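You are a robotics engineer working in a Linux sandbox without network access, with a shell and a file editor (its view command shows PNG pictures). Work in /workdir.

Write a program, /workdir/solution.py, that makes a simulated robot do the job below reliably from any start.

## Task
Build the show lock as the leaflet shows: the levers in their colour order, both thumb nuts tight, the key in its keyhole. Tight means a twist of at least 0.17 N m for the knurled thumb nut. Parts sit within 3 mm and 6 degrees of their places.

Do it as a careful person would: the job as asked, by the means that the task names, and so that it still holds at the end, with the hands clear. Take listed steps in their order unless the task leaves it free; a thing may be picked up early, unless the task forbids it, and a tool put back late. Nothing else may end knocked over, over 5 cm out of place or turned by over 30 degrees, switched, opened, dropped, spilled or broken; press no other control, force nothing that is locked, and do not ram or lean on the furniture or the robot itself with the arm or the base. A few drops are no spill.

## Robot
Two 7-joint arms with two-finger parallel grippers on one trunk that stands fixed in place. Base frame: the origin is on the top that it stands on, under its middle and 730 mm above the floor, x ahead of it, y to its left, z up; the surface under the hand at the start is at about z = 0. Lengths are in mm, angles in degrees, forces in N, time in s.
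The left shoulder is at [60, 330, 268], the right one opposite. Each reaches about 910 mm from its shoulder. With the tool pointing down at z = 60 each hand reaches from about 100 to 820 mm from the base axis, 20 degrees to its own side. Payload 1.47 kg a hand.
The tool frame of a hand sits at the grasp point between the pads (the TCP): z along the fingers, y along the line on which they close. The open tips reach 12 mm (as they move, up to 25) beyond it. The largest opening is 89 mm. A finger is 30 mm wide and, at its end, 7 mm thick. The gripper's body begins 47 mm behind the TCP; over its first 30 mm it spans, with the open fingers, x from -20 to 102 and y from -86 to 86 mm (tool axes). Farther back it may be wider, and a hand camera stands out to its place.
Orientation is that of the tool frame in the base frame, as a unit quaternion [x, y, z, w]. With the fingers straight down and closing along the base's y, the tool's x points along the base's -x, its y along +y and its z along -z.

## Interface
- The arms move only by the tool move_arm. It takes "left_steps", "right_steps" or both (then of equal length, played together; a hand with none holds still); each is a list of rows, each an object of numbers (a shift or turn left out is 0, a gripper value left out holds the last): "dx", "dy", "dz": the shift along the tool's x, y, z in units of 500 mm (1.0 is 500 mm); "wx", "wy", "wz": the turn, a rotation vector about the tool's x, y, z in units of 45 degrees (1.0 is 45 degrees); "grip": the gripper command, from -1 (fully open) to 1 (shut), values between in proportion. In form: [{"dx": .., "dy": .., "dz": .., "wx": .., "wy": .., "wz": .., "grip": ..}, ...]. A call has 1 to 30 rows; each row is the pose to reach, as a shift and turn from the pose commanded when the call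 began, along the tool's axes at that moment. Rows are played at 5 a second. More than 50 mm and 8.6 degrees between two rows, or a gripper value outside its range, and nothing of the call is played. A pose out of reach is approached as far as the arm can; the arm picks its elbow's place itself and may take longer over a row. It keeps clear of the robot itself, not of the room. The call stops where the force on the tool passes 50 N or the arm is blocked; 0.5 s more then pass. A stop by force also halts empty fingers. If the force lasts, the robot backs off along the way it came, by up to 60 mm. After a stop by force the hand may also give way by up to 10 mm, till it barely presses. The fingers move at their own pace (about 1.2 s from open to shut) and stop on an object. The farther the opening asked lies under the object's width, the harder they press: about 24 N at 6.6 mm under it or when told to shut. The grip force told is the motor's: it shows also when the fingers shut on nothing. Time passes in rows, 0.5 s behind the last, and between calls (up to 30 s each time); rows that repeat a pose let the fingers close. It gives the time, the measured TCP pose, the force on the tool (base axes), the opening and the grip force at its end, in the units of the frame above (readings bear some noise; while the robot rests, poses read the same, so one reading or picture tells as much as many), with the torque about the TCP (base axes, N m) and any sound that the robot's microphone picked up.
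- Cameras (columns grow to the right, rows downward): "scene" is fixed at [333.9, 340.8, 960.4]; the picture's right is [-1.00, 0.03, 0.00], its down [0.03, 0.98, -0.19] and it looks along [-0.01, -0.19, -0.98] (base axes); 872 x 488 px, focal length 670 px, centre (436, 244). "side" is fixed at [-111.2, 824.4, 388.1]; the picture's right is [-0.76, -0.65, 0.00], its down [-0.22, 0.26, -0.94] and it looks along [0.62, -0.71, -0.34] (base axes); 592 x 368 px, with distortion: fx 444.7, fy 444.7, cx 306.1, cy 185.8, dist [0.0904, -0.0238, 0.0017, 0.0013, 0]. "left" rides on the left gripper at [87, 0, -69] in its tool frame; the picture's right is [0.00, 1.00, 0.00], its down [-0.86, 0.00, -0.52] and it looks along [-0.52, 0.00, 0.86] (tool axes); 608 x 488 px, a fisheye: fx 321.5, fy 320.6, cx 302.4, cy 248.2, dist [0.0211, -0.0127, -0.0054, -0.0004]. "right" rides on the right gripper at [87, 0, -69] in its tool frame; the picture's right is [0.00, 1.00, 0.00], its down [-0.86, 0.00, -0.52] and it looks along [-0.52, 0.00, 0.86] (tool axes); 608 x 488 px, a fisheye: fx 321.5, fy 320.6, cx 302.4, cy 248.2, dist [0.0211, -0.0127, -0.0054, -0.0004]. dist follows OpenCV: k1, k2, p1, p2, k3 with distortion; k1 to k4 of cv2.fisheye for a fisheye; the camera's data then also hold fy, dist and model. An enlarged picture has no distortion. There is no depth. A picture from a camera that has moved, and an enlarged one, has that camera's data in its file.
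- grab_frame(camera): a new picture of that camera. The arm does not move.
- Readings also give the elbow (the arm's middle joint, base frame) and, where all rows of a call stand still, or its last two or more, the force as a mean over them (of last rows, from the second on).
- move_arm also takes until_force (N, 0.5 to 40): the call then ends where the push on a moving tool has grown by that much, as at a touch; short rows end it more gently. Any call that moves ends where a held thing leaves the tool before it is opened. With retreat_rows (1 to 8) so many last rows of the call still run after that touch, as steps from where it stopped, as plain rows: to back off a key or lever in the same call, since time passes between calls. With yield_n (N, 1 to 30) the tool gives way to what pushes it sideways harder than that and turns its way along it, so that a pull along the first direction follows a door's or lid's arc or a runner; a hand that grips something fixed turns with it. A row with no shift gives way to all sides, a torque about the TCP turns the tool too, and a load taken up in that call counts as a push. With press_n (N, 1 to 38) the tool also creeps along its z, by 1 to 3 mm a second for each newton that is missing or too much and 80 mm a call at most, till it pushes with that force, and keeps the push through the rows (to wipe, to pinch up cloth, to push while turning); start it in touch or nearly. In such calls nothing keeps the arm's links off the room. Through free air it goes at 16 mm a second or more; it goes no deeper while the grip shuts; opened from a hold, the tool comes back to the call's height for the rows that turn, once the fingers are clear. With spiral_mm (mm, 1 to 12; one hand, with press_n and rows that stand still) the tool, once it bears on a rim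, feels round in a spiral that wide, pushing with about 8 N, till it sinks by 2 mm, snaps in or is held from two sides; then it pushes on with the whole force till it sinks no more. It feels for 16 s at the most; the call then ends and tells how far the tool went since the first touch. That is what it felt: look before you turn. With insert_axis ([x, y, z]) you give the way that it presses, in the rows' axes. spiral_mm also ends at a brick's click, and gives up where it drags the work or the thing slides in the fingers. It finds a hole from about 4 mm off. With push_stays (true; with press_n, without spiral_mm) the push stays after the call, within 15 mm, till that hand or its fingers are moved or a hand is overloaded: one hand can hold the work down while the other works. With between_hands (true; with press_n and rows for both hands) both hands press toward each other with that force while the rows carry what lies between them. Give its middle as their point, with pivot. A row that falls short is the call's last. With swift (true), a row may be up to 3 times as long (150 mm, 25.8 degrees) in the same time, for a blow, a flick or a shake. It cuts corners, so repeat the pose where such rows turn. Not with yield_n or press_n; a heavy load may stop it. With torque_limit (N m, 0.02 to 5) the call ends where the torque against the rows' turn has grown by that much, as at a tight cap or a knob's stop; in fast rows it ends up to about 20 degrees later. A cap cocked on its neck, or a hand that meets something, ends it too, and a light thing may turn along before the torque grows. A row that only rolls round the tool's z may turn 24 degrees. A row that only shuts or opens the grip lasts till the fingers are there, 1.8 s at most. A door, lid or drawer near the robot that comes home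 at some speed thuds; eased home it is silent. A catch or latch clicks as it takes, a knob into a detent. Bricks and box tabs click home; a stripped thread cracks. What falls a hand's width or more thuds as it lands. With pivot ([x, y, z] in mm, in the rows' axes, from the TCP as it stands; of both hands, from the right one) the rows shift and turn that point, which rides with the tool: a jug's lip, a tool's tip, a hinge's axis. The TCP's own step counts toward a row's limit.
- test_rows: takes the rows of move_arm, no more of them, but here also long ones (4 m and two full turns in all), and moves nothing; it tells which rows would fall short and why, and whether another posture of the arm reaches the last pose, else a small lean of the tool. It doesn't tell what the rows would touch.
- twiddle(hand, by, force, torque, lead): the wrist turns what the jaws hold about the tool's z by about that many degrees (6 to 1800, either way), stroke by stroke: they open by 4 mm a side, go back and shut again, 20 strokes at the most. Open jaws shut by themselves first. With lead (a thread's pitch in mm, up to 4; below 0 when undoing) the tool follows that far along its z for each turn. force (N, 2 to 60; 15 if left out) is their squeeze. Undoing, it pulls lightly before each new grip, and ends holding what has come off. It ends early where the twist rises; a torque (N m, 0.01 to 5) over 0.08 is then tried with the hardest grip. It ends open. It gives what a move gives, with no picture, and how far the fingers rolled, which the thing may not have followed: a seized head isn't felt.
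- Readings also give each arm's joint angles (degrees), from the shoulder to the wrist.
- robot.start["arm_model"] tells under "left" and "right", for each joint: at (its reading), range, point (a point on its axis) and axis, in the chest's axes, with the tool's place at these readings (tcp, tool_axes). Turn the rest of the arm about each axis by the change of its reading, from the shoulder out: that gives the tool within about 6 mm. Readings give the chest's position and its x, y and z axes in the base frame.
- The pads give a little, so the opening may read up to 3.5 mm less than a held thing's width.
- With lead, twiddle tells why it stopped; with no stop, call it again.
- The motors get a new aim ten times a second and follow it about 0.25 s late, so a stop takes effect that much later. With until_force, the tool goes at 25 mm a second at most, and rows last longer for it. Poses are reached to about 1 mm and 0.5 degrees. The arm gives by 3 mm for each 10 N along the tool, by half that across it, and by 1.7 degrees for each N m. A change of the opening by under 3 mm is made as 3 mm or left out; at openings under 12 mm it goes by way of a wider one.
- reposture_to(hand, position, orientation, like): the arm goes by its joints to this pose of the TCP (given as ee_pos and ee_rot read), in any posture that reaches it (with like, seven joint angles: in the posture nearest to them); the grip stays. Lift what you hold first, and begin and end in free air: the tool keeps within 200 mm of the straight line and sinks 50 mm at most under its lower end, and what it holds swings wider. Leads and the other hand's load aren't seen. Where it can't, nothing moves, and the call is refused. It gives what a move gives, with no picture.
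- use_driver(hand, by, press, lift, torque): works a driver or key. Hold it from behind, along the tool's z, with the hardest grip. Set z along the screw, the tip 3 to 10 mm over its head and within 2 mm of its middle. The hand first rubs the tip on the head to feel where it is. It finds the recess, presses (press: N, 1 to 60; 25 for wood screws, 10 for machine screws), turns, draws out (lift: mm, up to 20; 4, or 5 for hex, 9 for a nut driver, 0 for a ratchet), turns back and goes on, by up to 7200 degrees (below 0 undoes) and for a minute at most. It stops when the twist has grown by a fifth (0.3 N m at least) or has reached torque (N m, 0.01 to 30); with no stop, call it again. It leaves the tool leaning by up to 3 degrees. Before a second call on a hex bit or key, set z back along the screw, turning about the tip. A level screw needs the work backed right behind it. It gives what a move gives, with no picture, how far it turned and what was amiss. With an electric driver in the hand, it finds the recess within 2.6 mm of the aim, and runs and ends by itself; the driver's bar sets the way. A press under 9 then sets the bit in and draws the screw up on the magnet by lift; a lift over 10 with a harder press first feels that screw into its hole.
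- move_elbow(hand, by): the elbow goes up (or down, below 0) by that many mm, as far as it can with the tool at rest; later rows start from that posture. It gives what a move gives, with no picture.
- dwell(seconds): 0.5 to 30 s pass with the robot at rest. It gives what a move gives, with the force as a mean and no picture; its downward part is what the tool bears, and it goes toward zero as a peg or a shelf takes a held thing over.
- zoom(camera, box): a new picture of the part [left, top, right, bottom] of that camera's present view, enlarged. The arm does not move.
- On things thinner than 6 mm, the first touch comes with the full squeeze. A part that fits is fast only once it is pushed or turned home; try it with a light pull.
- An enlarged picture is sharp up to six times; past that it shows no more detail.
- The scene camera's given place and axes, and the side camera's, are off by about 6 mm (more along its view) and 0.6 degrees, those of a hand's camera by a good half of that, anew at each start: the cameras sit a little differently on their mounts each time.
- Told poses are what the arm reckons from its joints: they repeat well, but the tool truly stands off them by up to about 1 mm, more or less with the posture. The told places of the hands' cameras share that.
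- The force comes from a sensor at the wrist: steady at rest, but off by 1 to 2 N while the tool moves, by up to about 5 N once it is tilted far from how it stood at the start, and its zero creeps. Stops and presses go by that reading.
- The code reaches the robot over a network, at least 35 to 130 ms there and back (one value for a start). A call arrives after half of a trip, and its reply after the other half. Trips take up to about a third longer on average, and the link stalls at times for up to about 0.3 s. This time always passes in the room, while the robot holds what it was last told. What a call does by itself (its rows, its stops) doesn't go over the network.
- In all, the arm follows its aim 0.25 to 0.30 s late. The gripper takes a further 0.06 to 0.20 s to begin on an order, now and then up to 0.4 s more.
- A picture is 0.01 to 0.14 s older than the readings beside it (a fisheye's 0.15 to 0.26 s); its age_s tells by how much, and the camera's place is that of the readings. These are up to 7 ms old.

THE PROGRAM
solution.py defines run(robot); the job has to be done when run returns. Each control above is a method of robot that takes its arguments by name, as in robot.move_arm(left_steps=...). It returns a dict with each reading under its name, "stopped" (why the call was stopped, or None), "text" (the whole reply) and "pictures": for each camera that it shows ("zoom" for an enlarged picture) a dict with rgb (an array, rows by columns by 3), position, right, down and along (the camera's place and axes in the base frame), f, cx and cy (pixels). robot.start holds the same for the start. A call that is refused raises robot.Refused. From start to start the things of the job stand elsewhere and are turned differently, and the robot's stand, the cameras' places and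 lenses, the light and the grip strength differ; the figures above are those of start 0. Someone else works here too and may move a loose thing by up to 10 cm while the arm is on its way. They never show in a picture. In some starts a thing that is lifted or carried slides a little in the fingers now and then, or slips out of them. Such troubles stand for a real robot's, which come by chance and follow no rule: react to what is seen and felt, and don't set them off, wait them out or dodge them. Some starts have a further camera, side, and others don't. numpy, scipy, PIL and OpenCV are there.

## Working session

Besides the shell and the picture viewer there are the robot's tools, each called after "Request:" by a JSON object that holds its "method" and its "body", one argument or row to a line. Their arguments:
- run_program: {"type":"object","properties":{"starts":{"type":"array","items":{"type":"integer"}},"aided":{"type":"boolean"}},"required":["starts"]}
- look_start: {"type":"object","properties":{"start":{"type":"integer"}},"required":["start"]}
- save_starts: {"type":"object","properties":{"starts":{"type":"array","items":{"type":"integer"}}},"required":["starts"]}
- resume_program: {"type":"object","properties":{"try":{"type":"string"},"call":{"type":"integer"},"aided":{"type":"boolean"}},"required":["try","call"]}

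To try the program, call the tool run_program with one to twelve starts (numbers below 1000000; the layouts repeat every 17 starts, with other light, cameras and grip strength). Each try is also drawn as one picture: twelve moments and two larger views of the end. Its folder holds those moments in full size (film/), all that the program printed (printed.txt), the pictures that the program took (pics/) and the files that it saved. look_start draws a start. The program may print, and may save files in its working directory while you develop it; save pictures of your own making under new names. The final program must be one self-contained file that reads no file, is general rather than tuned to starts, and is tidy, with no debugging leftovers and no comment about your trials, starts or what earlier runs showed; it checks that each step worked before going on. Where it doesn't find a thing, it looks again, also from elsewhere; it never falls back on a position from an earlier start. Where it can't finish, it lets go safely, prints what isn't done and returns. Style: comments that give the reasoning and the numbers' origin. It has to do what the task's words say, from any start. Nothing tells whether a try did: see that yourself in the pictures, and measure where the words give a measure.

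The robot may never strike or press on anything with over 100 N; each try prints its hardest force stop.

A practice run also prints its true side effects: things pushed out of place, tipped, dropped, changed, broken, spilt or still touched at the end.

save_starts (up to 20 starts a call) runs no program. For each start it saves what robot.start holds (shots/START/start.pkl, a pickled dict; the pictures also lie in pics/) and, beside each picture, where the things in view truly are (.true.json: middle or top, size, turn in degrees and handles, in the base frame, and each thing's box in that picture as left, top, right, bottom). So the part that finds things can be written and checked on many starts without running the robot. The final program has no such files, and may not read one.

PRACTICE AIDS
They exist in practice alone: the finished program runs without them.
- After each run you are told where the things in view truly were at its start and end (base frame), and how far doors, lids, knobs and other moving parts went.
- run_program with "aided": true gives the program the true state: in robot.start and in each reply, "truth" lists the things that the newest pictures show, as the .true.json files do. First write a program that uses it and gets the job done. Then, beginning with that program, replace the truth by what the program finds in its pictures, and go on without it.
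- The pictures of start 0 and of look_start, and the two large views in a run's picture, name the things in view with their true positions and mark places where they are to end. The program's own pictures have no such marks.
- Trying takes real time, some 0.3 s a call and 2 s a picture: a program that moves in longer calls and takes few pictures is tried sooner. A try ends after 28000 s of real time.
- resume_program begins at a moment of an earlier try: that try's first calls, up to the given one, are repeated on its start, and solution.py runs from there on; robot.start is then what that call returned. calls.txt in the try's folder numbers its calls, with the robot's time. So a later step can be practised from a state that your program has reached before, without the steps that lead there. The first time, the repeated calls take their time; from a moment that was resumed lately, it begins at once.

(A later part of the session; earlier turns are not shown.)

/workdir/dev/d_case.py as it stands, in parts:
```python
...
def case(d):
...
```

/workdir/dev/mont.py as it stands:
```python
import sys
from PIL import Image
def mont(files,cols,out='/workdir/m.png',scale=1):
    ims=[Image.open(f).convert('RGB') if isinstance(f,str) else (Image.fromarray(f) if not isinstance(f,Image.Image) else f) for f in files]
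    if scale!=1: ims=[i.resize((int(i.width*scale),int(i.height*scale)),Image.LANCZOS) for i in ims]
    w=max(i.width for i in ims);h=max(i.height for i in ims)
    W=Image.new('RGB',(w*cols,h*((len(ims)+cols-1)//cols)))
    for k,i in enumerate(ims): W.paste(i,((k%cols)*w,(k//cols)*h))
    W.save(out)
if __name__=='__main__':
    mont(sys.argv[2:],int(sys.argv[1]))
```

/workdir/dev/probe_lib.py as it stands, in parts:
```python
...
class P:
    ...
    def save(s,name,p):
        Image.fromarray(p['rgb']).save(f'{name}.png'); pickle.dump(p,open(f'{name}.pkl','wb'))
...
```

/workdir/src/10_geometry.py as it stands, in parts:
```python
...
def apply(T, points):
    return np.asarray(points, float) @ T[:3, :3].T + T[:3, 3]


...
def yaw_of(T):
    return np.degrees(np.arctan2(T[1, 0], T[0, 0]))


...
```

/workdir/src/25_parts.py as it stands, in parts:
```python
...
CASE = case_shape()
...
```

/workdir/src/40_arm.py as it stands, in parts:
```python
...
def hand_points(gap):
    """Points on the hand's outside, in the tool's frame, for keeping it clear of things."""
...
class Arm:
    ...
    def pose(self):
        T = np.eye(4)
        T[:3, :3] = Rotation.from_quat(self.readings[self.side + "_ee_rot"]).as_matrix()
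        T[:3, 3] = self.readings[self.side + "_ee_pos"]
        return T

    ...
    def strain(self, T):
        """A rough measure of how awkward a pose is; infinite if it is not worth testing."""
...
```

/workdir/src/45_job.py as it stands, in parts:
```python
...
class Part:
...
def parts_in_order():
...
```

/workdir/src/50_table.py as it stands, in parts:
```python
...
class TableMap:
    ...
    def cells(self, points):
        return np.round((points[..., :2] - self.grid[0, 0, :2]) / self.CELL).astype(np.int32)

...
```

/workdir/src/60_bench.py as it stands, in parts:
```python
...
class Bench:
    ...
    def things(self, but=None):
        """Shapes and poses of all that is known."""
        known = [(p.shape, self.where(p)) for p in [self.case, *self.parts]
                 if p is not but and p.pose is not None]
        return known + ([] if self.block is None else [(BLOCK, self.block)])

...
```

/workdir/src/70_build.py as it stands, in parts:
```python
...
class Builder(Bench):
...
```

```bash
cd /workdir && cat src/70_build.py dev/debug.py dev/build.sh dev/lg.sh dev/mkres.py dev/edit.py dev/env.py
```

```text
# ---------------------------------------------------------------------------------------
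# Building
# ---------------------------------------------------------------------------------------

HOVER = 115.0     # how far back along its fingers the hand waits and looks
LATCH_OUT = 13.0  # the latch goes in this far out, so that the fingers stay outside the wall
TWIST = 0.25      # N m; asked for is 0.17, and the wrist's reading errs a little


def hover(T):
    return T @ pose(z=-HOVER)


class Builder(Bench):
    # --- planning

    def target(self, part, turn):
        """Where the part is let go, in the case's frame."""
        T = part.seat @ pose(yaw=turn)
        return T @ pose(x=LATCH_OUT) if part.shape is LATCH else T

    def picks(self, part):
        """Each arm's grips on the loose part that have room, with how awkward they are."""
        room = self.map.room(self.things(part), 45 if part.pose[2, 3] < 5 and
                             part.shape is not COVER else 0)
        for grip in part.grips:
            T = part.pose @ grip.pose
            points = hand_points(grip.width + 10)
            margin = room(np.vstack([apply(T, points), apply(T @ pose(z=-40), points)]))
            for arm in (self.left, self.right):
                cost = arm.strain(T) + (16 - margin) / 3 + 3 * (arm is not self.active)
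                if margin >= 0 and cost < np.inf:
                    yield cost, arm, grip

    def plan(self, part):
        """The arm, the grip, and the part's place in the case; None if it takes two goes."""
        room = self.map.room([t for t in self.things(part) if t[0] is not CASE
                              and np.linalg.norm(t[1][:2, 3] - self.case.pose[:2, 3]) > 70], 0)
        options = []
        for cost, arm, grip in self.picks(part):
            options.append((cost + 100 + (180 - lean_of(grip.pose)) / 10, arm, grip, None))
            for turn in part.turns if grip.direct else ():
                T = self.case.pose @ self.target(part, turn) @ grip.pose
                if arm.strain(T) < np.inf and room(apply(T, hand_points(grip.width))) >= 2:
                    options.append((cost + 1.5 * arm.strain(T), arm, grip, self.target(part, turn)))
        tested = {}

        def feasible(arm, T):
            key = arm.side, (np.round(T, 2) + 0.0).tobytes()
            if key not in tested:
                self.use(arm)
                tested[key] = arm.reaches(hover(T), T)
            return tested[key]

        # Trying one arm's options before the other's saves changing over.
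        options.sort(key=lambda o: o[0])
        for direct in (True, False):
            some = [o for o in options if (o[3] is not None) == direct]
            for _, arm, grip, target in sorted(some, key=lambda o: o[1] is not some[0][1]):
                if feasible(arm, part.pose @ grip.pose) and (
                        target is None or feasible(arm, self.case.pose @ target @ grip.pose)):
                    self.use(arm)
                    return arm, grip, target
        raise Trouble(f"no arm can get at the {part.name}")

    def free_place(self, arm, part, grip):
        """A place on the mat where this arm can put the part and either can take it further."""
        room = self.map.room(self.things(part), 45)
        final = part.grips[0]
        seat = self.case.pose @ part.seat @ final.pose
        builder = min((self.left, self.right), key=lambda a: a.strain(seat))
        body = part.shape.corners[::5] * [1, 1, 0]
        hands = np.vstack([apply(g.pose, hand_points(g.width + 10)) for g in (grip, final)])
        options = []
        for x, y in np.mgrid[160:460:20, -140:500:20].reshape(2, -1).T:
            if room(np.array([[x, y, 0]])) == 16:
                for T in (pose(x, y, 0, yaw) for yaw in range(0, 360, 30)):
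                    margin = room(apply(T, np.vstack([body, hands])))
                    cost = (arm.strain(T @ grip.pose) + builder.strain(T @ final.pose)
                            + (16 - margin) / 3 + np.linalg.norm(T[:2, 3] - arm.pose[:2, 3]) / 300)
                    if margin >= 4 and cost < np.inf:
                        options.append((cost, T))
        for _, T in sorted(options, key=lambda o: o[0])[:40]:
            if arm.reaches(hover(T @ grip.pose), T @ grip.pose):
                return T
        raise Trouble(f"there is no free place for the {part.name}")

    # --- handling

    def check_grip(self, arm, part, grip):
        # The pads give, so the opening may read up to 3.5 mm less than the width.
        if not max(grip.width - 4.5, 0.8) < arm.gap < grip.width + 2.5:
            raise Trouble(f"the fingers do not hold the {part.name} (opening {arm.gap} mm)")

    def take(self, arm, part, grip):
        """Picks the part up; False if it has moved, so that the plan no longer holds."""
        planned = part.pose
        arm.set_gap(grip.width + 12)
        arm.travel(hover(planned @ grip.pose))
        arm.rest()
        if not self.look_at_loose(arm, part):
            self.find(part)
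            return False
        if np.abs(between(planned, part.pose)).max() > 12:
            return False
        T = part.pose @ grip.pose
        arm.move(T @ pose(z=-50))
        if arm.feel(T @ pose(z=-6), stride=5) > 3:
            raise Trouble(f"the fingers met something above the {part.name}")
        arm.settle(T)
        arm.set_gap(0)
        self.check_grip(arm, part, grip)
        self.held = grip._replace(pose=inv(part.pose) @ arm.pose)
        part.pose = None
        # Straight up until it is off its rest; the key has to leave its block.
        up = raised(arm.pose, 12)
        arm.run(arm.line(up, 6) + arm.line(up @ pose(z=12 - HOVER), start=up))
        self.check_grip(arm, part, grip)
        return True

    def let_go(self, arm):
        arm.set_gap(self.held.width + 5)
        self.held = None
        clear = arm.pose @ pose(z=-30)
        arm.run(arm.line(clear, 10) + arm.line(hover(arm.pose), start=clear))

    def put_down(self, arm, part):
        T = self.free_place(arm, part, self.held)
        arm.travel(hover(T @ self.held.pose))
        arm.move(raised(T @ self.held.pose, 30))
        arm.feel(raised(T @ self.held.pose, -1.5), stride=3)
        part.pose = T
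        self.let_go(arm)

    def measure(self, arm, part, slack):
        """Measures part and case from one spot, so that the camera's errors cancel.

        Low in the case less of the part shows, so there a change within slack counts as none.
        """
        arm.rest()
        self.check_grip(arm, part, self.held)
        seen = self.look_at_held(arm, part, self.held)
        corners = part.shape.corners
        if np.abs(apply(self.held.pose @ inv(seen.pose), corners) - corners).max() > slack:
            self.held = seen
        return self.look_at_case(arm, [(part.shape, arm.pose @ inv(self.held.pose))])

    def insert(self, arm, part, target):
        """Lowers the held part into the case until it is down at its place."""
        def tool(height):
            return self.case.pose @ raised(target, height) @ self.held.pose

        def down():
            return (arm.pose - tool(0))[2, 3] < max(end, 0) + 1.2

        above = part.entry - target[2, 3]
        # A lever is let go 2 mm high, before the fingers reach the one below it.
        end = {LEVER: 2.0, NUT: STUD_TOP - 8 - target[2, 3]}.get(part.shape, -1.0)
        arm.travel(tool(max(above + 45, CARRY - 20 - tool(0)[2, 3])))
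        if not self.measure(arm, part, 0):
            raise Trouble("the case is not where it was")
        arm.move(tool(above + 15))
        for attempt in range(3):
            arm.feel(tool(above), stride=4)
            self.measure(arm, part, 0.3 if attempt else 1.0)
            arm.settle(tool(above))
            arm.feel(raised(arm.pose, (tool(end) - arm.pose)[2, 3]))
            if not down() and part.shape.radius < 16 and part.shape is not NUT:
                arm.play([arm.pose] * 2, press_n=8, spiral_mm=3)
            if part.shape is NUT or down():
                return
            arm.move(raised(arm.pose, (tool(above + 3) - arm.pose)[2, 3]), 10)
        raise Trouble(f"the {part.name} does not go in")

    def push_latch(self, arm, part):
        """Slides the latch home with the edge of the shut fingers."""
        arm.set_gap(0)
        # The head's nose, at y = -6, meets the middle of one finger; a finger is 30 mm wide.
        home = self.case.pose @ part.seat @ downward(51 + 15, -2.5, 4 + tip_reach(0), 0)
        start = self.case.pose @ pose(x=LATCH_OUT + 5) @ inv(self.case.pose) @ home
        arm.move(raised(start, 50))
        if arm.feel(start, stride=5) > 3:
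            raise Trouble("there is no room to push the latch bar")
        arm.settle(start)
        arm.feel(home, force=8)
        arm.move(start, 10)
        arm.move(hover(start))

    def tighten(self, arm, part):
        for _ in range(6):
            reply = arm.call("twiddle", hand=arm.side, by=1800, force=15, torque=TWIST, lead=1.0)
            print(reply["text"][:400])
            if reply["stopped"]:
                break

    def install(self, part):
        for _ in range(4):
            if part.pose is None:
                self.find(part)
            arm, grip, target = self.plan(part)
            if not self.take(arm, part, grip):
                continue
            if target is None:
                self.put_down(arm, part)
                continue
            self.insert(arm, part, target)
            if part.shape is NUT:
                self.tighten(arm, part)
            self.let_go(arm)
            part.pose, part.seated = target, True
            if part.shape is LATCH:
                self.push_latch(arm, part)
                target = part.seat
            arm.rest()
            self.look_at_case(arm)
            seen = self.look_at_seated(arm, part, target)
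            print(part.name, arm.side, None if seen is None else np.round(between(target, seen), 2))
            part.pose = target
            return
        raise Trouble(f"the {part.name} could not be fetched")

    def build(self):
        self.held = None
        self.survey([self.case], LOOKOUTS)
        self.use(self.left)
        self.survey(self.parts, LOOKOUTS, 6)
        self.assemble()

    def assemble(self):
        for part in self.parts:
            if not part.seated:
                self.install(part)
        self.park(self.active)


def run(robot):
    Builder(robot).build()


# ======================= DEBUG (never in the final file) =======================
import pickle, time, traceback, sys
from PIL import Image
_T0=time.time(); _N=[0]; _LOG=open('log.txt','w'); _NOW=[0.0]
def log(*a):
    print(f'[{_NOW[0]:.0f}s c{_N[0]}]',*a,file=_LOG,flush=True)
_NAMES={v:k for k,v in list(globals().items()) if isinstance(v,Shape)}
def _p(T): return f'({T[0,3]:.1f},{T[1,3]:.1f},{T[2,3]:.1f} y{yaw_of(T):.1f} l{lean_of(T):.1f})' if T is not None else 'None'
def _overlay(v,shape,T,others,tag):
    im=v.picture['rgb'].copy(); m=v.shows(shape,T,others)
    for u in v.project(apply(T,shape.points[m])): im[int(u[1]),int(u[0])-1:int(u[0])+1]=(255,0,255)
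    cv2.putText(im,tag,(4,16),0,.55,(255,255,0),1); Image.fromarray(im).save(f'o{_N[0]:04d}_{tag.split()[0]}.jpg',quality=88)
_depth=[0]
_fit,_best_fit,_recognise=fit,best_fit,recognise
def _report(shape,f,views,others):
    if _depth[0]==0:
        log('  fit',_NAMES[shape],f'{f.score:.2f} n{f.count}',_p(f.pose)); _overlay(views[0],shape,f.pose,others,f'{_NAMES[shape]} {f.score:.2f}')
def fit(shape,T,views,freedom,reach=2.5,others=(),**k):
    f=_fit(shape,T,views,freedom,reach,others,**k); _report(shape,f,views,others); return f
def best_fit(shape,starts,views,freedom,reach=2.5,others=(),**k):
    _depth[0]+=1; f=_best_fit(shape,starts,views,freedom,reach,others,**k); _depth[0]-=1; _report(shape,f,views,others); return f
def recognise(part,view,spot,*a):
    _depth[0]+=1; f=_recognise(part,view,spot,*a); _depth[0]-=1
    log('  recognise',part.name,np.round(spot),f'{f.score:.2f} n{f.count}',_p(f.pose))
    pickle.dump((part.name,view.picture,view.pose,view.blockers[0][1],spot),open(f'r{_N[0]:04d}.pkl','wb')) if SAVE else None
    return f
SAVE=False
class _Robot:
    def __init__(s,r): s.r=r; s.start=r.start; s.Refused=r.Refused
    def __getattr__(s,name):
        def call(**k):
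            try: rep=getattr(s.r,name)(**k)
            except s.r.Refused as e: log('  REFUSED',name,e); raise
            _N[0]+=1; _NOW[0]=rep.get('time_s',_NOW[0])
            if name=='test_rows':
                if 'every row is in reach' not in rep['text']: log('  test:',rep['text'][:110].replace('\n',' '))
            elif name not in('grab_frame','zoom','dwell','move_arm') or rep.get('stopped') or 'spiral_mm' in k or 'heard' in rep['text'] or 'sound' in rep['text']:
                side='left' if 'left_steps' in k or k.get('hand')=='left' else 'right'
                extra=[l for l in rep['text'].split('\n') if not l.startswith(('left_','right_','time_s','chest','left joints','right joints'))]
                log('  ',name,{a:b for a,b in k.items() if 'steps' not in a},'|',' '.join(extra)[:330],rep.get(side+'_ee_pos'),'F',rep.get(side+'_wrist_force'),'M',rep.get(side+'_torque'),'gap',rep.get(side+'_finger_gap'))
            return rep
        return call
def _wrap(cls,name,show):
    f=getattr(cls,name)
    def g(self,*a,**k):
        try: r=f(self,*a,**k)
        except Trouble as e: log(name,'TROUBLE',e); raise
        t=show(self,a,r)
        if t: log(name,t)
        return r
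    setattr(cls,name,g)
_wrap(Bench,'calibrate',lambda s,a,r:f'{a[0].side} fix {np.round(between(np.eye(4),a[0].fix),2)} case {_p(s.case.pose)}')
_wrap(Bench,'look_at_held',lambda s,a,r:f'{a[1].name} change {np.round(between(r.pose,a[2].pose),2)} gap {a[0].gap}')
_wrap(Builder,'plan',lambda s,a,r:f'=== {a[0].name} {_p(a[0].pose)} {r[0].side} pick {np.round(r[0].polar(a[0].pose@r[1].pose))} '+('RELAY' if r[2] is None else f'place {np.round(r[0].polar(s.case.pose@r[2]@r[1].pose)[:4])}'))
_wrap(Builder,'free_place',lambda s,a,r:_p(r))
_wrap(Arm,'feel',lambda s,a,r:f'left {r:.2f} off {np.round(between(s.pose,a[0]),2)} F {s.readings[s.side+"_wrist_force"]}')
_wrap(Arm,'travel',lambda s,a,r:f'{s.side} {np.round(s.polar(s.pose)[:4])} J {np.round(s.joints)} elbow {np.round(s.readings[s.side+"_elbow"])}')
_wrap(Arm,'settle',lambda s,a,r:f'{np.round(between(s.pose,a[0]),2)}')
def _state(s):
    return dict(arms={a.side:{k:v for k,v in vars(a).items() if k not in('robot','readings')} for a in (s.left,s.right)},readings=s.left.readings,
        case=s.case.pose,parts=[(p.pose,p.seated) for p in s.parts],block=s.block,map=vars(s.map),active=s.active.side)
_install=Builder.install
def _inst(s,part):
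    st=_state(s); st['readings']={k:v for k,v in st['readings'].items() if k.startswith(('left_','right_'))}; st['map']={k:v for k,v in st['map'].items() if k!='grid'}
    st['arms']={a:{**d,'lens':{**d['lens'],'rgb':np.zeros_like(d['lens']['rgb'])}} for a,d in st['arms'].items()}
    import zlib; open(f'state_{_N[0]}_{part.name.split()[0]}.pkl','wb').write(zlib.compress(pickle.dumps(st))); return _install(s,part)
Builder.install=_inst
def resume(robot,blob,call):
    import zlib,base64
    st=pickle.loads(zlib.decompress(base64.b64decode(blob))); _N[0]=call
    b=Builder.__new__(Builder); rd=st['readings']
    for side in ('left','right'):
        a=Arm.__new__(Arm); vars(a).update(st['arms'][side]); a.robot=robot; a.readings=rd; setattr(b,side,a)
    b.active=getattr(b,st['active']); b.case=Part("case",CASE,"black",(7000,19000)); b.case.pose=st['case']; b.parts=parts_in_order(); b.block=st['block']; b.held=None
    for p,(T,sd) in zip(b.parts,st['parts']): p.pose,p.seated=T,sd
    b.map=TableMap([]); vars(b.map).update(st['map']); b.left.rest()
    return b
_run=run
def run(robot):
    np.set_printoptions(suppress=True,linewidth=200)
    try: _run(_Robot(robot))
    except Exception: log(traceback.format_exc()); print(traceback.format_exc()[-400:])
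    print('real',round(time.time()-_T0),'s, cpu',round(time.process_time()))
#!/bin/bash
cd /workdir; cat src/*.py > solution.py
for a in "$@"; do cat dev/$a.py >> solution.py; done
python3 -m py_compile solution.py && rm -rf __pycache__ && wc -l solution.py
#!/bin/bash
# usage: lg.sh rundir [from-pattern] 
sed -n "/${2:-.}/,\$p" /workdir/runs/$1/log.txt | grep -v "^ \|^Trace\|recognise.* 0\.[0-4]" | sed 's/ elbow.*//' | cut -c1-${3:-150}
# usage: mkres.py rundir partname  -> dev/res.py ; build with: dev/build.sh debug res
import sys,glob,base64
f=sorted(glob.glob(f'/workdir/runs/{sys.argv[1]}/state_*_{sys.argv[2]}.pkl'),key=lambda f:int(f.split('_')[-2]))[int(sys.argv[3]) if len(sys.argv)>3 else 0]; call=int(f.split('_')[-2])
open('/workdir/dev/res.py','w').write(f"\n_BLOB={base64.b64encode(open(f,'rb').read())!r}\ndef _run(robot):\n    resume(robot,_BLOB,{call}+1).assemble()\n"); print('resume at call',call)
def sub(f,a,b,n=1):
    f='/workdir/'+f; s=open(f).read(); assert a in s,(f,a[:60]); open(f,'w').write(s.replace(a,b) if n==0 else s.replace(a,b,n))
def between(f,a,b,new):
    f='/workdir/'+f; s=open(f).read(); i=s.index(a); j=s.index(b,i) if b else len(s); open(f,'w').write(s[:i]+new+s[j:])
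import sys,glob,json,pickle
sys.path.insert(0,'/workdir/dev')
for f in sorted(glob.glob('/workdir/src/*.py')): exec(compile(open(f).read(),f,'exec'))
from mont import mont
from PIL import Image
def pic(f):
    p=json.load(open(f.replace('.png','.json'))); p['rgb']=np.array(Image.open(f).convert('RGB'))
    for k in ('position','right','down','along'): p[k]=np.array(p[k],float)
    return p
def truth(s):
    T={}
    for f in glob.glob(f'/workdir/shots/{s%17}/pics/*.true.json'):
        for t in json.load(open(f))['things']: T[(t['name'],tuple(t['centre']))]=t
    return list(T.values())
def overlay(v,things,scale=1,col=((255,0,255),(0,255,255),(255,255,0))):
    im=cv2.resize(v.picture['rgb'],None,fx=scale,fy=scale,interpolation=cv2.INTER_CUBIC)
    for k,(s,T) in enumerate(things):
        m=v.shows(s,T,[t for j,t in enumerate(things) if j!=k])
        for u in v.project(apply(T,s.points[m]))*scale:
            im[int(u[1]),int(u[0])]=col[k%3]; im[int(u[1]),int(u[0])-1]=col[k%3]
    return im
```

```bash
cd /workdir && ls runs/012_start11 | grep -v "^o0" | head -40; cat runs/012_start11/printed.txt | tail -20; dev/lg.sh 012_start11 "=== follower" 190
```

```text
calls.txt
film
film.png
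log.txt
pics
printed.txt
solution.py
state_111_bolt.pkl
state_145_sleeve.pkl
state_171_follower.pkl
state_203_red.pkl
state_240_blue.pkl
state_77_latch.pkl
latch bar left [ 0.09  0.22  0.06  0.14  0.19 -1.04]
bolt left [-1.06  0.1  -0.8   0.5  -0.64 -0.25]
sleeve left [-0.14 -0.21 -0.21  0.11 -0.12 -0.39]
follower left [ 0.1  -0.34  0.11 -0.19 -0.25  3.54]
red lever left [ 0.24  0.11  0.23 -0.01  0.01 -0.17]
                   ~~~~~~~~^^^^^^^^
  File "solution.py", line 1263, in install
    arm, grip, target = self.plan(part)
                        ~~~~~~~~~^^^^^^
  File "solution.py", line 1348, in g
    try: r=f(self,*a,**k)
           ~^^^^^^^^^^^^^
  File "solution.py", line 1127, in plan
    raise Trouble(f"no arm can get at the {part.name}")
<run_path>.Trouble: no arm can get at the blue lever

real 307 s, cpu 22
[236s c173] plan === follower (265.7,-163.7,0.1 y114.9 l0.1) left pick [-67. 535.  51. -18.  -0.  -0.  -0.] place [-42. 363.  74. -68.]
[242s c175] travel left [-67. 536. 166. -18.] J [ 58.  16.  10. 107.  -3.  57. -15.]
[243s c177]   fit FOLLOWER 0.98 n360 (265.7,-164.1,-0.0 y114.7 l0.1)
[248s c179] feel left 0.03 off [-0.5   0.37  0.03 -0.34 -0.12  0.04] F [0.0, -0.1, 0.6]
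[250s c181] settle [-0.06 -0.2   0.44  0.14 -0.1   0.04]
[258s c184] travel left [-42. 363. 145. -68.] J [ 43. -14.  -1. 146.  -0.  48. -68.]
[259s c186]   fit FOLLOWER 0.79 n268 (329.9,86.9,94.2 y90.5 l0.3)
[259s c186] look_at_held follower change [-0.29  0.2  -0.08 -0.17  0.34 -0.64] gap 14.0
[259s c187]   fit CASE 0.85 n937 (355.0,130.6,-0.1 y90.0 l0.2)
[263s c189] feel left -0.47 off [-0.15  0.1  -0.47 -0.24  0.23 -0.06] F [0.2, -0.2, 0.4]
[264s c191]   fit FOLLOWER 0.75 n255 (329.2,85.7,29.4 y90.2 l0.4)
[264s c191] look_at_held follower change [-0.02  0.31 -0.2  -0.11 -0.05 -0.21] gap 14.0
[264s c192]   fit CASE 0.85 n793 (355.0,130.9,0.1 y90.0 l0.1)
[269s c196] settle [ 0.58 -0.1   0.04 -0.12  0.23 -0.01]
[270s c197]    move_arm {'until_force': 4.0} | stopped in row 5 (left hand): the force on the tool changed by as much as was asked; the commanded pose now lies on the row's line, as far alon
[270s c197] feel left 4.24 off [-0.54  0.44  4.25  0.   -0.    0.  ] F [-0.1, -0.1, 0.3]
[282s c198]    move_arm {'press_n': 8, 'spiral_mm': 3} | the left tool went since the first touch: [1.4, -3.2, -1.5] stops so far: 1, the hardest at 66 N stopped in row 2 (left hand): the fo
[287s c202]   fit CASE 0.78 n989 (355.8,129.5,0.2 y90.5 l0.1)
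[287s c203]   fit FOLLOWER 0.97 n358 (330.6,84.4,23.0 y94.1 l0.3)
[287s c205] plan === red lever (478.0,216.4,18.4 y0.2 l0.2) left pick [ -14.  459.   42. -166.    0.   -0.    0.] place [-31. 342.  50. -59.]
[294s c207] travel left [ -14.  459.  157. -165.] J [  33.    3.  -19.  126.    1.   51. -166.]
[295s c209]   fit LEVER 0.90 n378 (477.6,215.9,18.2 y0.2 l0.1)
[299s c211] feel left 0.50 off [-0.18 -0.95  0.51  0.04 -0.08  0.19] F [0.0, -0.3, 0.8]
[303s c214] settle [-0.29  0.05  0.31  0.15  0.26 -0.04]
[312s c217] travel left [-31. 341. 145. -59.] J [ 35. -18.  -4. 150.  -2.  48. -57.]
[314s c219]   fit LEVER 0.80 n333 (353.5,128.4,121.0 y90.6 l0.4)
[314s c219] look_at_held red lever change [-0.45 -0.05  0.    0.04  0.39 -0.26] gap 30.0
[314s c220]   fit CASE 0.96 n918 (356.3,129.7,-0.1 y90.4 l0.2)
[317s c222] feel left 0.18 off [-1.09  0.46  0.23  0.06  0.21  0.19] F [-0.2, -0.2, 0.7]
[318s c224]   fit LEVER 0.88 n331 (354.6,127.9,50.0 y90.6 l0.3)
[318s c224] look_at_held red lever change [-0.19  0.06 -0.03 -0.   -0.12  0.04] gap 30.0
[318s c225]   fit CASE 0.95 n834 (356.1,129.8,0.0 y90.4 l0.2)
[321s c227] settle [0.34 0.11 0.05 0.07 0.2  0.19]
[323s c228]    move_arm {'until_force': 4.0} | stops so far: 1, the hardest at 66 N stopped in row 11 (left hand): the force on the tool changed by as much as was asked; the commanded pose n
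[323s c228] feel left 4.80 off [-0.04  0.09  4.8  -0.    0.   -0.16] F [-0.3, -0.8, 0.3]
[326s c230] feel left 0.22 off [-0.05 -0.49  0.35  0.07  0.2   0.03] F [-0.1, 0.1, 0.5]
[327s c232]   fit LEVER 0.89 n333 (353.7,128.6,49.6 y90.2 l1.9)
[327s c232] look_at_held red lever change [ 0.9  -0.04 -0.1   0.03 -1.82  0.22] gap 30.0
[327s c233]   fit CASE 0.90 n834 (356.1,130.3,-0.1 y90.4 l0.2)
[329s c234] settle [-0.2  -0.1  -0.26  0.18 -0.11 -0.19]
[332s c235] feel left -0.70 off [ 0.02  0.1  -0.7   0.16  0.    0.  ] F [0.0, 0.0, 0.8]
[337s c239]   fit CASE 0.93 n1028 (356.3,130.1,-0.3 y90.4 l0.2)
[337s c240]   fit LEVER 0.89 n343 (354.1,129.4,26.2 y90.3 l0.2)
[337s c240] plan TROUBLE no arm can get at the blue lever
[337s c240] Traceback (most recent call last):
<run_path>.Trouble: no arm can get at the blue lever
```

View /workdir/start0/pics/000_scene.png

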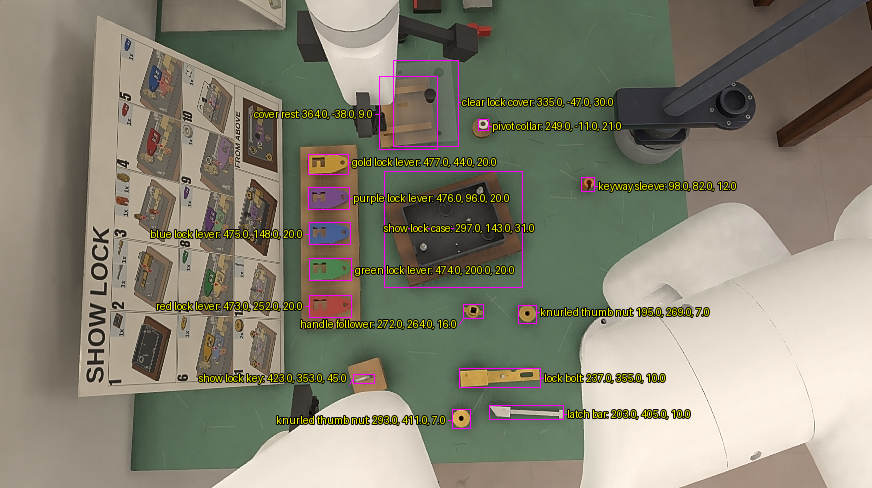

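```bash
cd /workdir && cat > dev/offline.py <<'EOF'
from env import *
import zlib
def load(f):
    st=pickle.loads(zlib.decompress(open(f,'rb').read()))
    b=Builder.__new__(Builder); rd=st['readings']
    for side in ('left','right'):
        a=Arm.__new__(Arm); vars(a).update(st['arms'][side]); a.robot=None; a.readings=rd; setattr(b,side,a)
    b.active=getattr(b,st['active']); b.case=Part("case",CASE,"black",(7000,19000)); b.case.pose=st['case']; b.parts=parts_in_order(); b.block=st['block']; b.held=None
    for p,(T,sd) in zip(b.parts,st['parts']): p.pose,p.seated=T,sd
    b.map=TableMap([]); vars(b.map).update(st['map'])
    return b
np.set_printoptions(suppress=True,linewidth=200,precision=2)
EOF
cat > dev/t1.py <<'EOF'
from offline import *
b=load('/workdir/runs/012_start11/state_240_blue.pkl')
for p in b.parts: print(p.name,p.seated,None if p.pose is None else np.round(np.r_[p.pose[:3,3],yaw_of(p.pose)],1))
part=b.parts[5]
room=b.map.room(b.things(part),0)
for g in part.grips:
    T=part.pose@g.pose; pts=hand_points(g.width+10)
    P=np.vstack([apply(T,pts),apply(T@pose(z=-40),pts)])
    print(room(P),b.left.strain(T),b.right.strain(T))
    for p in P:
        if room(p[None])<0: print('  ',p)
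m=b.map
im=np.dstack([m.free*120,m.free*200,m.white*255]).astype(np.uint8)
for s,T in b.things():
    cv2.polylines(im,[cv2.convexHull(m.cells(apply(T,s.corners)))],True,(255,0,0))
Image.fromarray(cv2.resize(im,None,fx=1.5,fy=1.5,interpolation=cv2.INTER_NEAREST)).save('/workdir/m.png')
EOF
cd dev && python3 t1.py
```

```text
latch bar True [25.  33.  22.7  0. ]
bolt True [21.7  2.  22.7  0. ]
sleeve True [  2.  -27.   22.7   0. ]
follower True [-45.   26.   22.7   0. ]
red lever True [-1.   2.  26.2  0. ]
blue lever False [478.3 112.2  18.5   0.2]
gold lever False [478.7   8.2  18.2   0.2]
green lever False [478.  164.2  17.9   0.2]
purple lever False [478.3  60.2  18.1   0.2]
collar False [138.7  91.1  17.9  -0.8]
cover False [414.2 -74.   18.3  50.1]
nut False [361.8 258.   -0.1   0.6]
nut False [193.8 110.8  -0.    0.9]
key False [ 437.8  320.6    6.3 -118.8]
-1 1.88402410290365 0.4513703058023752
   [520.35  85.34  17.67]
-1 0.08761212571278548 0.14862969419762473
   [520.35  85.34  17.67]
   [592.23 112.76  99.04]
   [610.22 112.84 108.05]
   [610.22 112.91 142.05]
   [592.31  90.76  99.08]
   [610.31  90.84 108.09]
   [610.3   90.91 142.09]
   [592.23 112.76  99.04]
   [610.22 112.84 108.05]
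   [610.22 112.91 142.05]
   [610.14 134.84 108.01]
   [610.29  90.92 148.09]
```

View /workdir/m.png

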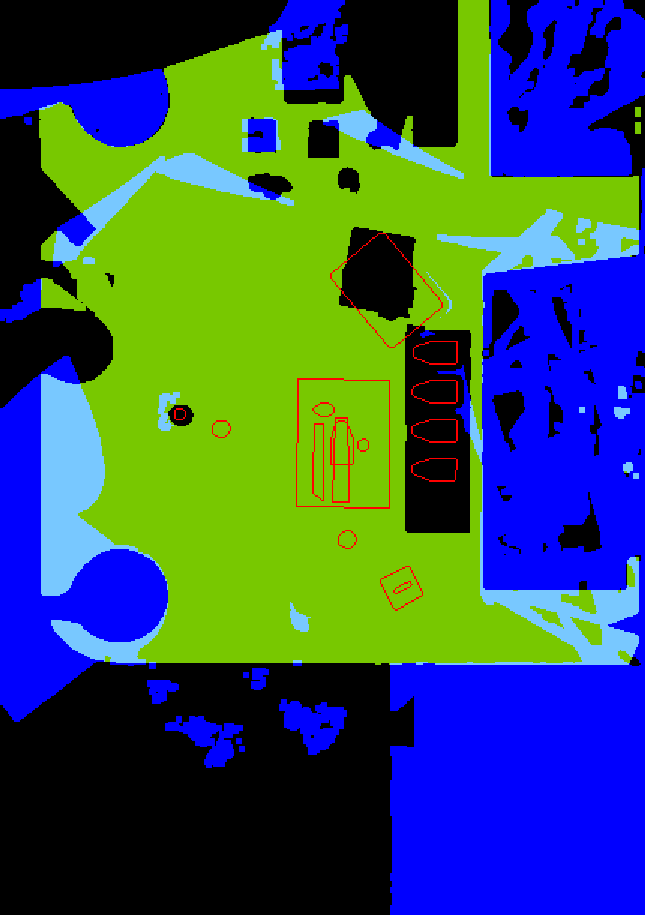

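```bash
cd /workdir && ls runs/012_start11/o0{18,19,20,22,23,24}* && python3 - <<'EOF'
from PIL import Image
import numpy as np
fs=['o0186_FOLLOWER','o0191_FOLLOWER','o0203_FOLLOWER','o0224_LEVER','o0232_LEVER','o0240_LEVER']
ims=[np.array(Image.open(f'/workdir/runs/012_start11/{f}.jpg').resize((500,500))) for f in fs]
Image.fromarray(np.vstack([np.hstack(ims[:3]),np.hstack(ims[3:])])).save('/workdir/m.png')
EOF
```

```text
runs/012_start11/o0186_FOLLOWER.jpg
runs/012_start11/o0187_CASE.jpg
runs/012_start11/o0191_FOLLOWER.jpg
runs/012_start11/o0192_CASE.jpg
runs/012_start11/o0202_CASE.jpg
runs/012_start11/o0203_FOLLOWER.jpg
runs/012_start11/o0209_LEVER.jpg
runs/012_start11/o0220_CASE.jpg
runs/012_start11/o0224_LEVER.jpg
runs/012_start11/o0225_CASE.jpg
runs/012_start11/o0232_LEVER.jpg
runs/012_start11/o0233_CASE.jpg
runs/012_start11/o0239_CASE.jpg
runs/012_start11/o0240_LEVER.jpg
```

View /workdir/m.png

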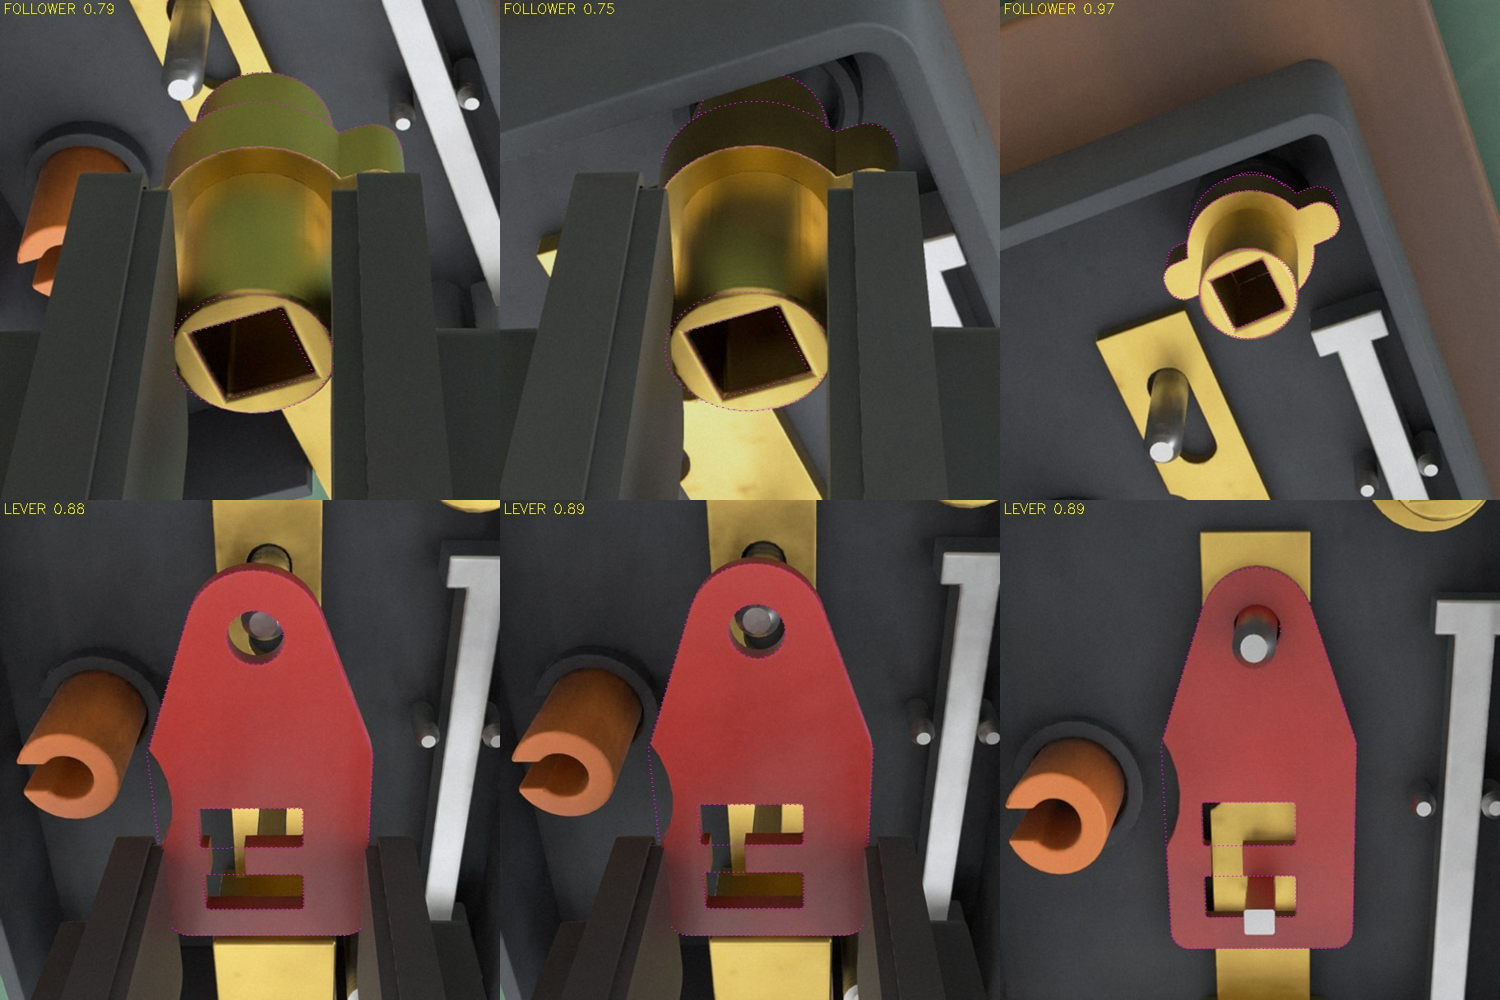

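```bash
cd /workdir && grep -n "stopped\|went since" runs/012_start11/log.txt | cut -c1-700; sed -n '/=== latch/,/=== follower/p' runs/012_start11/log.txt | grep -v "travel\|move_arm" | cut -c1-130; sed -n 195,200p runs/012_start11/calls.txt | cut -c1-300
```

```text
61:[133s c100]    move_arm {'until_force': 4.0} | stopped in row 15 (left hand): the force on the tool changed by as much as was asked; the commanded pose now lies on the row's line, as far along as the tool got [321.9, 212.4, 51.6] F [0.2, 0.0, 0.7] M [0.0, 0.0, 0.0] gap 14.0
82:[182s c132]    move_arm {'until_force': 4.0} | stopped in row 5 (left hand): the force on the tool changed by as much as was asked; the commanded pose now lies on the row's line, as far along as the tool got [353.5, 189.0, 76.4] F [-0.2, -0.2, -0.7] M [0.04, -0.02, 0.0] gap 37.8
89:[192s c140]    move_arm {'until_force': 4.0} | stopped in row 16 (left hand): the force on the tool changed by as much as was asked; the commanded pose now lies on the row's line, as far along as the tool got [353.1, 188.5, 54.0] F [-0.4, -0.1, 1.1] M [-0.01, -0.01, 0.0] gap 37.8
124:[270s c197]    move_arm {'until_force': 4.0} | stopped in row 5 (left hand): the force on the tool changed by as much as was asked; the commanded pose now lies on the row's line, as far along as the tool got [329.0, 85.3, 77.0] F [-0.1, -0.1, 0.3] M [0.01, -0.01, 0.0] gap 14.0
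126:[282s c198]    move_arm {'press_n': 8, 'spiral_mm': 3} | the left tool went since the first touch: [1.4, -3.2, -1.5] stops so far: 1, the hardest at 66 N stopped in row 2 (left hand): the force on the tool passed its limit at 66 N (the readings are from after the stop); the commanded pose is now the measured one [330.8, 81.5, 72.4] F [0.2, -0.3, 0.5] M [0.04, 0.03, 0.0] gap 14.0
143:[323s c228]    move_arm {'until_force': 4.0} | stops so far: 1, the hardest at 66 N stopped in row 11 (left hand): the force on the tool changed by as much as was asked; the commanded pose now lies on the row's line, as far along as the tool got [353.9, 155.3, 56.9] F [-0.3, -0.8, 0.3] M [-0.01, -0.03, -0.01] gap 30.0
[95s c79] plan === latch bar (292.7,307.9,0.1 y69.4 l0.1) left pick [   4.  248.   29. -115.   -0.    0.    0.] place [-24. 288.  
[109s c84]   fit LATCH 0.92 n343 (293.0,307.2,0.1 y69.4 l0.1)
[114s c86] feel left -0.16 off [ 0.4  -0.02 -0.17 -0.17 -0.05 -0.02] F [-0.1, 0.3, 0.3]
[115s c87] settle [ 0.06  0.22 -0.07  0.27  0.12  0.07]
[124s c92]   fit LATCH 0.75 n310 (322.4,169.0,115.1 y89.8 l0.6)
[124s c92] look_at_held latch bar change [ 0.26 -0.58  0.52  0.11 -0.31 -0.18] gap 14.0
[124s c93]   fit CASE 0.99 n727 (355.6,130.5,-0.2 y89.9 l0.5)
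[127s c95] feel left -0.01 off [ 0.2  -0.12 -0.01  0.01 -0.37  0.37] F [0.1, 0.1, -0.2]
[128s c97]   fit LATCH 0.89 n310 (322.3,168.6,49.5 y90.0 l1.2)
[128s c97] look_at_held latch bar change [-0.1   0.22  0.14  0.26  0.29  0.3 ] gap 14.0
[128s c98]   fit CASE 0.96 n590 (355.2,130.4,0.1 y89.8 l0.1)
[129s c99] settle [ 0.25 -0.35 -0.04  0.09 -0.01 -0.12]
[133s c100] feel left 1.06 off [ 0.2   0.19  1.07  0.   -0.   -0.  ] F [0.2, 0.0, 0.7]
[143s c105] feel left 0.32 off [ 0.33 -0.13  0.33  0.15 -0.05  0.18] F [0.0, -0.2, 0.6]
[143s c105] settle [ 0.33 -0.13  0.33  0.15 -0.05  0.18]
[146s c106] feel left -0.37 off [-0.37  0.42 -0.29 -0.42  0.04  0.18] F [0.3, -0.2, 0.5]
[151s c110]   fit CASE 0.98 n628 (355.5,130.3,-0.2 y89.9 l0.1)
[151s c111]   fit LATCH 0.95 n313 (322.3,155.4,22.5 y88.9 l0.1)
[151s c113] plan === bolt (203.4,-5.2,-0.1 y99.5 l0.1) left pick [-65. 329.  32.  75.  -0.   0.   0.] place [-26. 326.  54.  26.]
[160s c117]   fit BOLT 0.83 n476 (203.6,-5.3,-0.8 y99.4 l0.2)
[165s c119] feel left -0.27 off [ 0.28 -0.81 -0.28  0.23  0.13  0.19] F [0.2, 0.1, 0.6]
[166s c120] settle [ 0.01  0.15 -0.08 -0.22 -0.02  0.19]
[176s c125]   fit BOLT 0.83 n411 (353.5,152.1,112.0 y90.2 l1.0)
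[176s c125] look_at_held bolt change [ 0.11 -0.88 -0.02  0.17 -0.89 -0.14] gap 37.8
[176s c126]   fit CASE 0.89 n1012 (355.5,131.0,0.1 y89.8 l0.3)
[179s c128] feel left -0.32 off [-0.19  0.03 -0.33 -0.02 -0.11 -0.23] F [-0.1, -0.3, -1.1]
[180s c130]   fit BOLT 0.88 n409 (354.0,152.9,49.9 y89.8 l0.1)
[180s c130] look_at_held bolt change [ 0.33 -0.59 -0.03 -0.17 -0.27 -0.17] gap 37.8
[180s c131]   fit CASE 0.91 n823 (355.3,130.8,0.0 y89.8 l0.2)
[180s c131] settle [-0.36 -0.    0.03 -0.13 -0.24 -0.21]
[182s c132] feel left 22.83 off [-0.26  0.04 22.83  0.    0.   -0.  ] F [-0.2, -0.2, -0.7]
[185s c134] feel left -0.06 off [-0.06  0.29 -0.07 -0.13  0.33  0.36] F [0.0, -0.2, -0.5]
[186s c136]   fit BOLT 0.87 n409 (353.8,153.2,49.9 y90.3 l0.5)
[186s c136] look_at_held bolt change [ 0.33 -0.54 -0.   -0.15 -0.11 -0.09] gap 37.8
[186s c137]   fit CASE 0.90 n824 (355.3,131.0,0.1 y89.9 l0.1)
[188s c139] settle [-0.37 -0.41  0.39 -0.06 -0.09 -0.11]
[192s c140] feel left 0.50 off [ 0.09  0.    0.5   0.   -0.   -0.11] F [-0.4, -0.1, 1.1]
[198s c144]   fit CASE 0.82 n1130 (355.5,131.3,0.2 y89.9 l0.2)
[198s c145]   fit BOLT 0.95 n422 (353.3,151.9,22.1 y89.7 l0.7)
[198s c147] plan === sleeve (275.3,-42.0,-0.2 y-8.6 l0.2) left pick [-60. 428.  38. -39.   0.   0.  -0.] place [-32. 375.  61.  32
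[206s c151]   fit SLEEVE 0.98 n264 (275.3,-41.2,-0.5 y-8.1 l0.2)
[211s c153] feel left -0.42 off [ 0.47 -0.31 -0.42  0.16 -0.13 -0.05] F [0.1, -0.2, 0.6]
[212s c154] settle [-0.3   0.58 -0.23 -0.32  0.07  0.04]
[224s c159]   fit SLEEVE 0.89 n244 (382.6,134.9,106.5 y90.5 l0.2)
[224s c159] look_at_held sleeve change [-0.33 -1.16  0.05  0.08 -0.14 -0.9 ] gap 14.8
[224s c160]   fit CASE 0.93 n956 (355.2,131.2,-0.1 y89.9 l0.1)
[227s c162] feel left 0.19 off [ 0.38 -0.15  0.18  0.15  0.05  0.13] F [0.0, 0.0, 0.8]
[228s c164]   fit SLEEVE 0.87 n197 (382.1,133.1,30.0 y88.6 l1.2)
[228s c164] look_at_held sleeve change [-0.42 -0.58  0.08 -0.41  1.    1.46] gap 14.8
[228s c165]   fit CASE 0.86 n878 (355.0,131.0,-0.0 y89.9 l0.2)
[228s c165] settle [ 0.34  0.28  0.37  0.3  -0.11  0.21]
[230s c166] feel left 0.87 off [-0.   -0.3   0.87  0.    0.11 -0.  ] F [-1.0, 0.6, 3.3]
[236s c170]   fit CASE 0.87 n1021 (355.2,131.1,0.1 y89.9 l0.0)
[236s c171]   fit SLEEVE 0.97 n216 (382.4,132.9,22.6 y89.5 l0.1)
[236s c173] plan === follower (265.7,-163.7,0.1 y114.9 l0.1) left pick [-67. 535.  51. -18.  -0.  -0.  -0.] place [-42. 363.  74. 
195 267.7 s move_arm
196 268.9 s move_arm
197 270.4 s move_arm
198 282.0 s move_arm
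199 283.1 s move_arm
200 286.1 s move_arm
```

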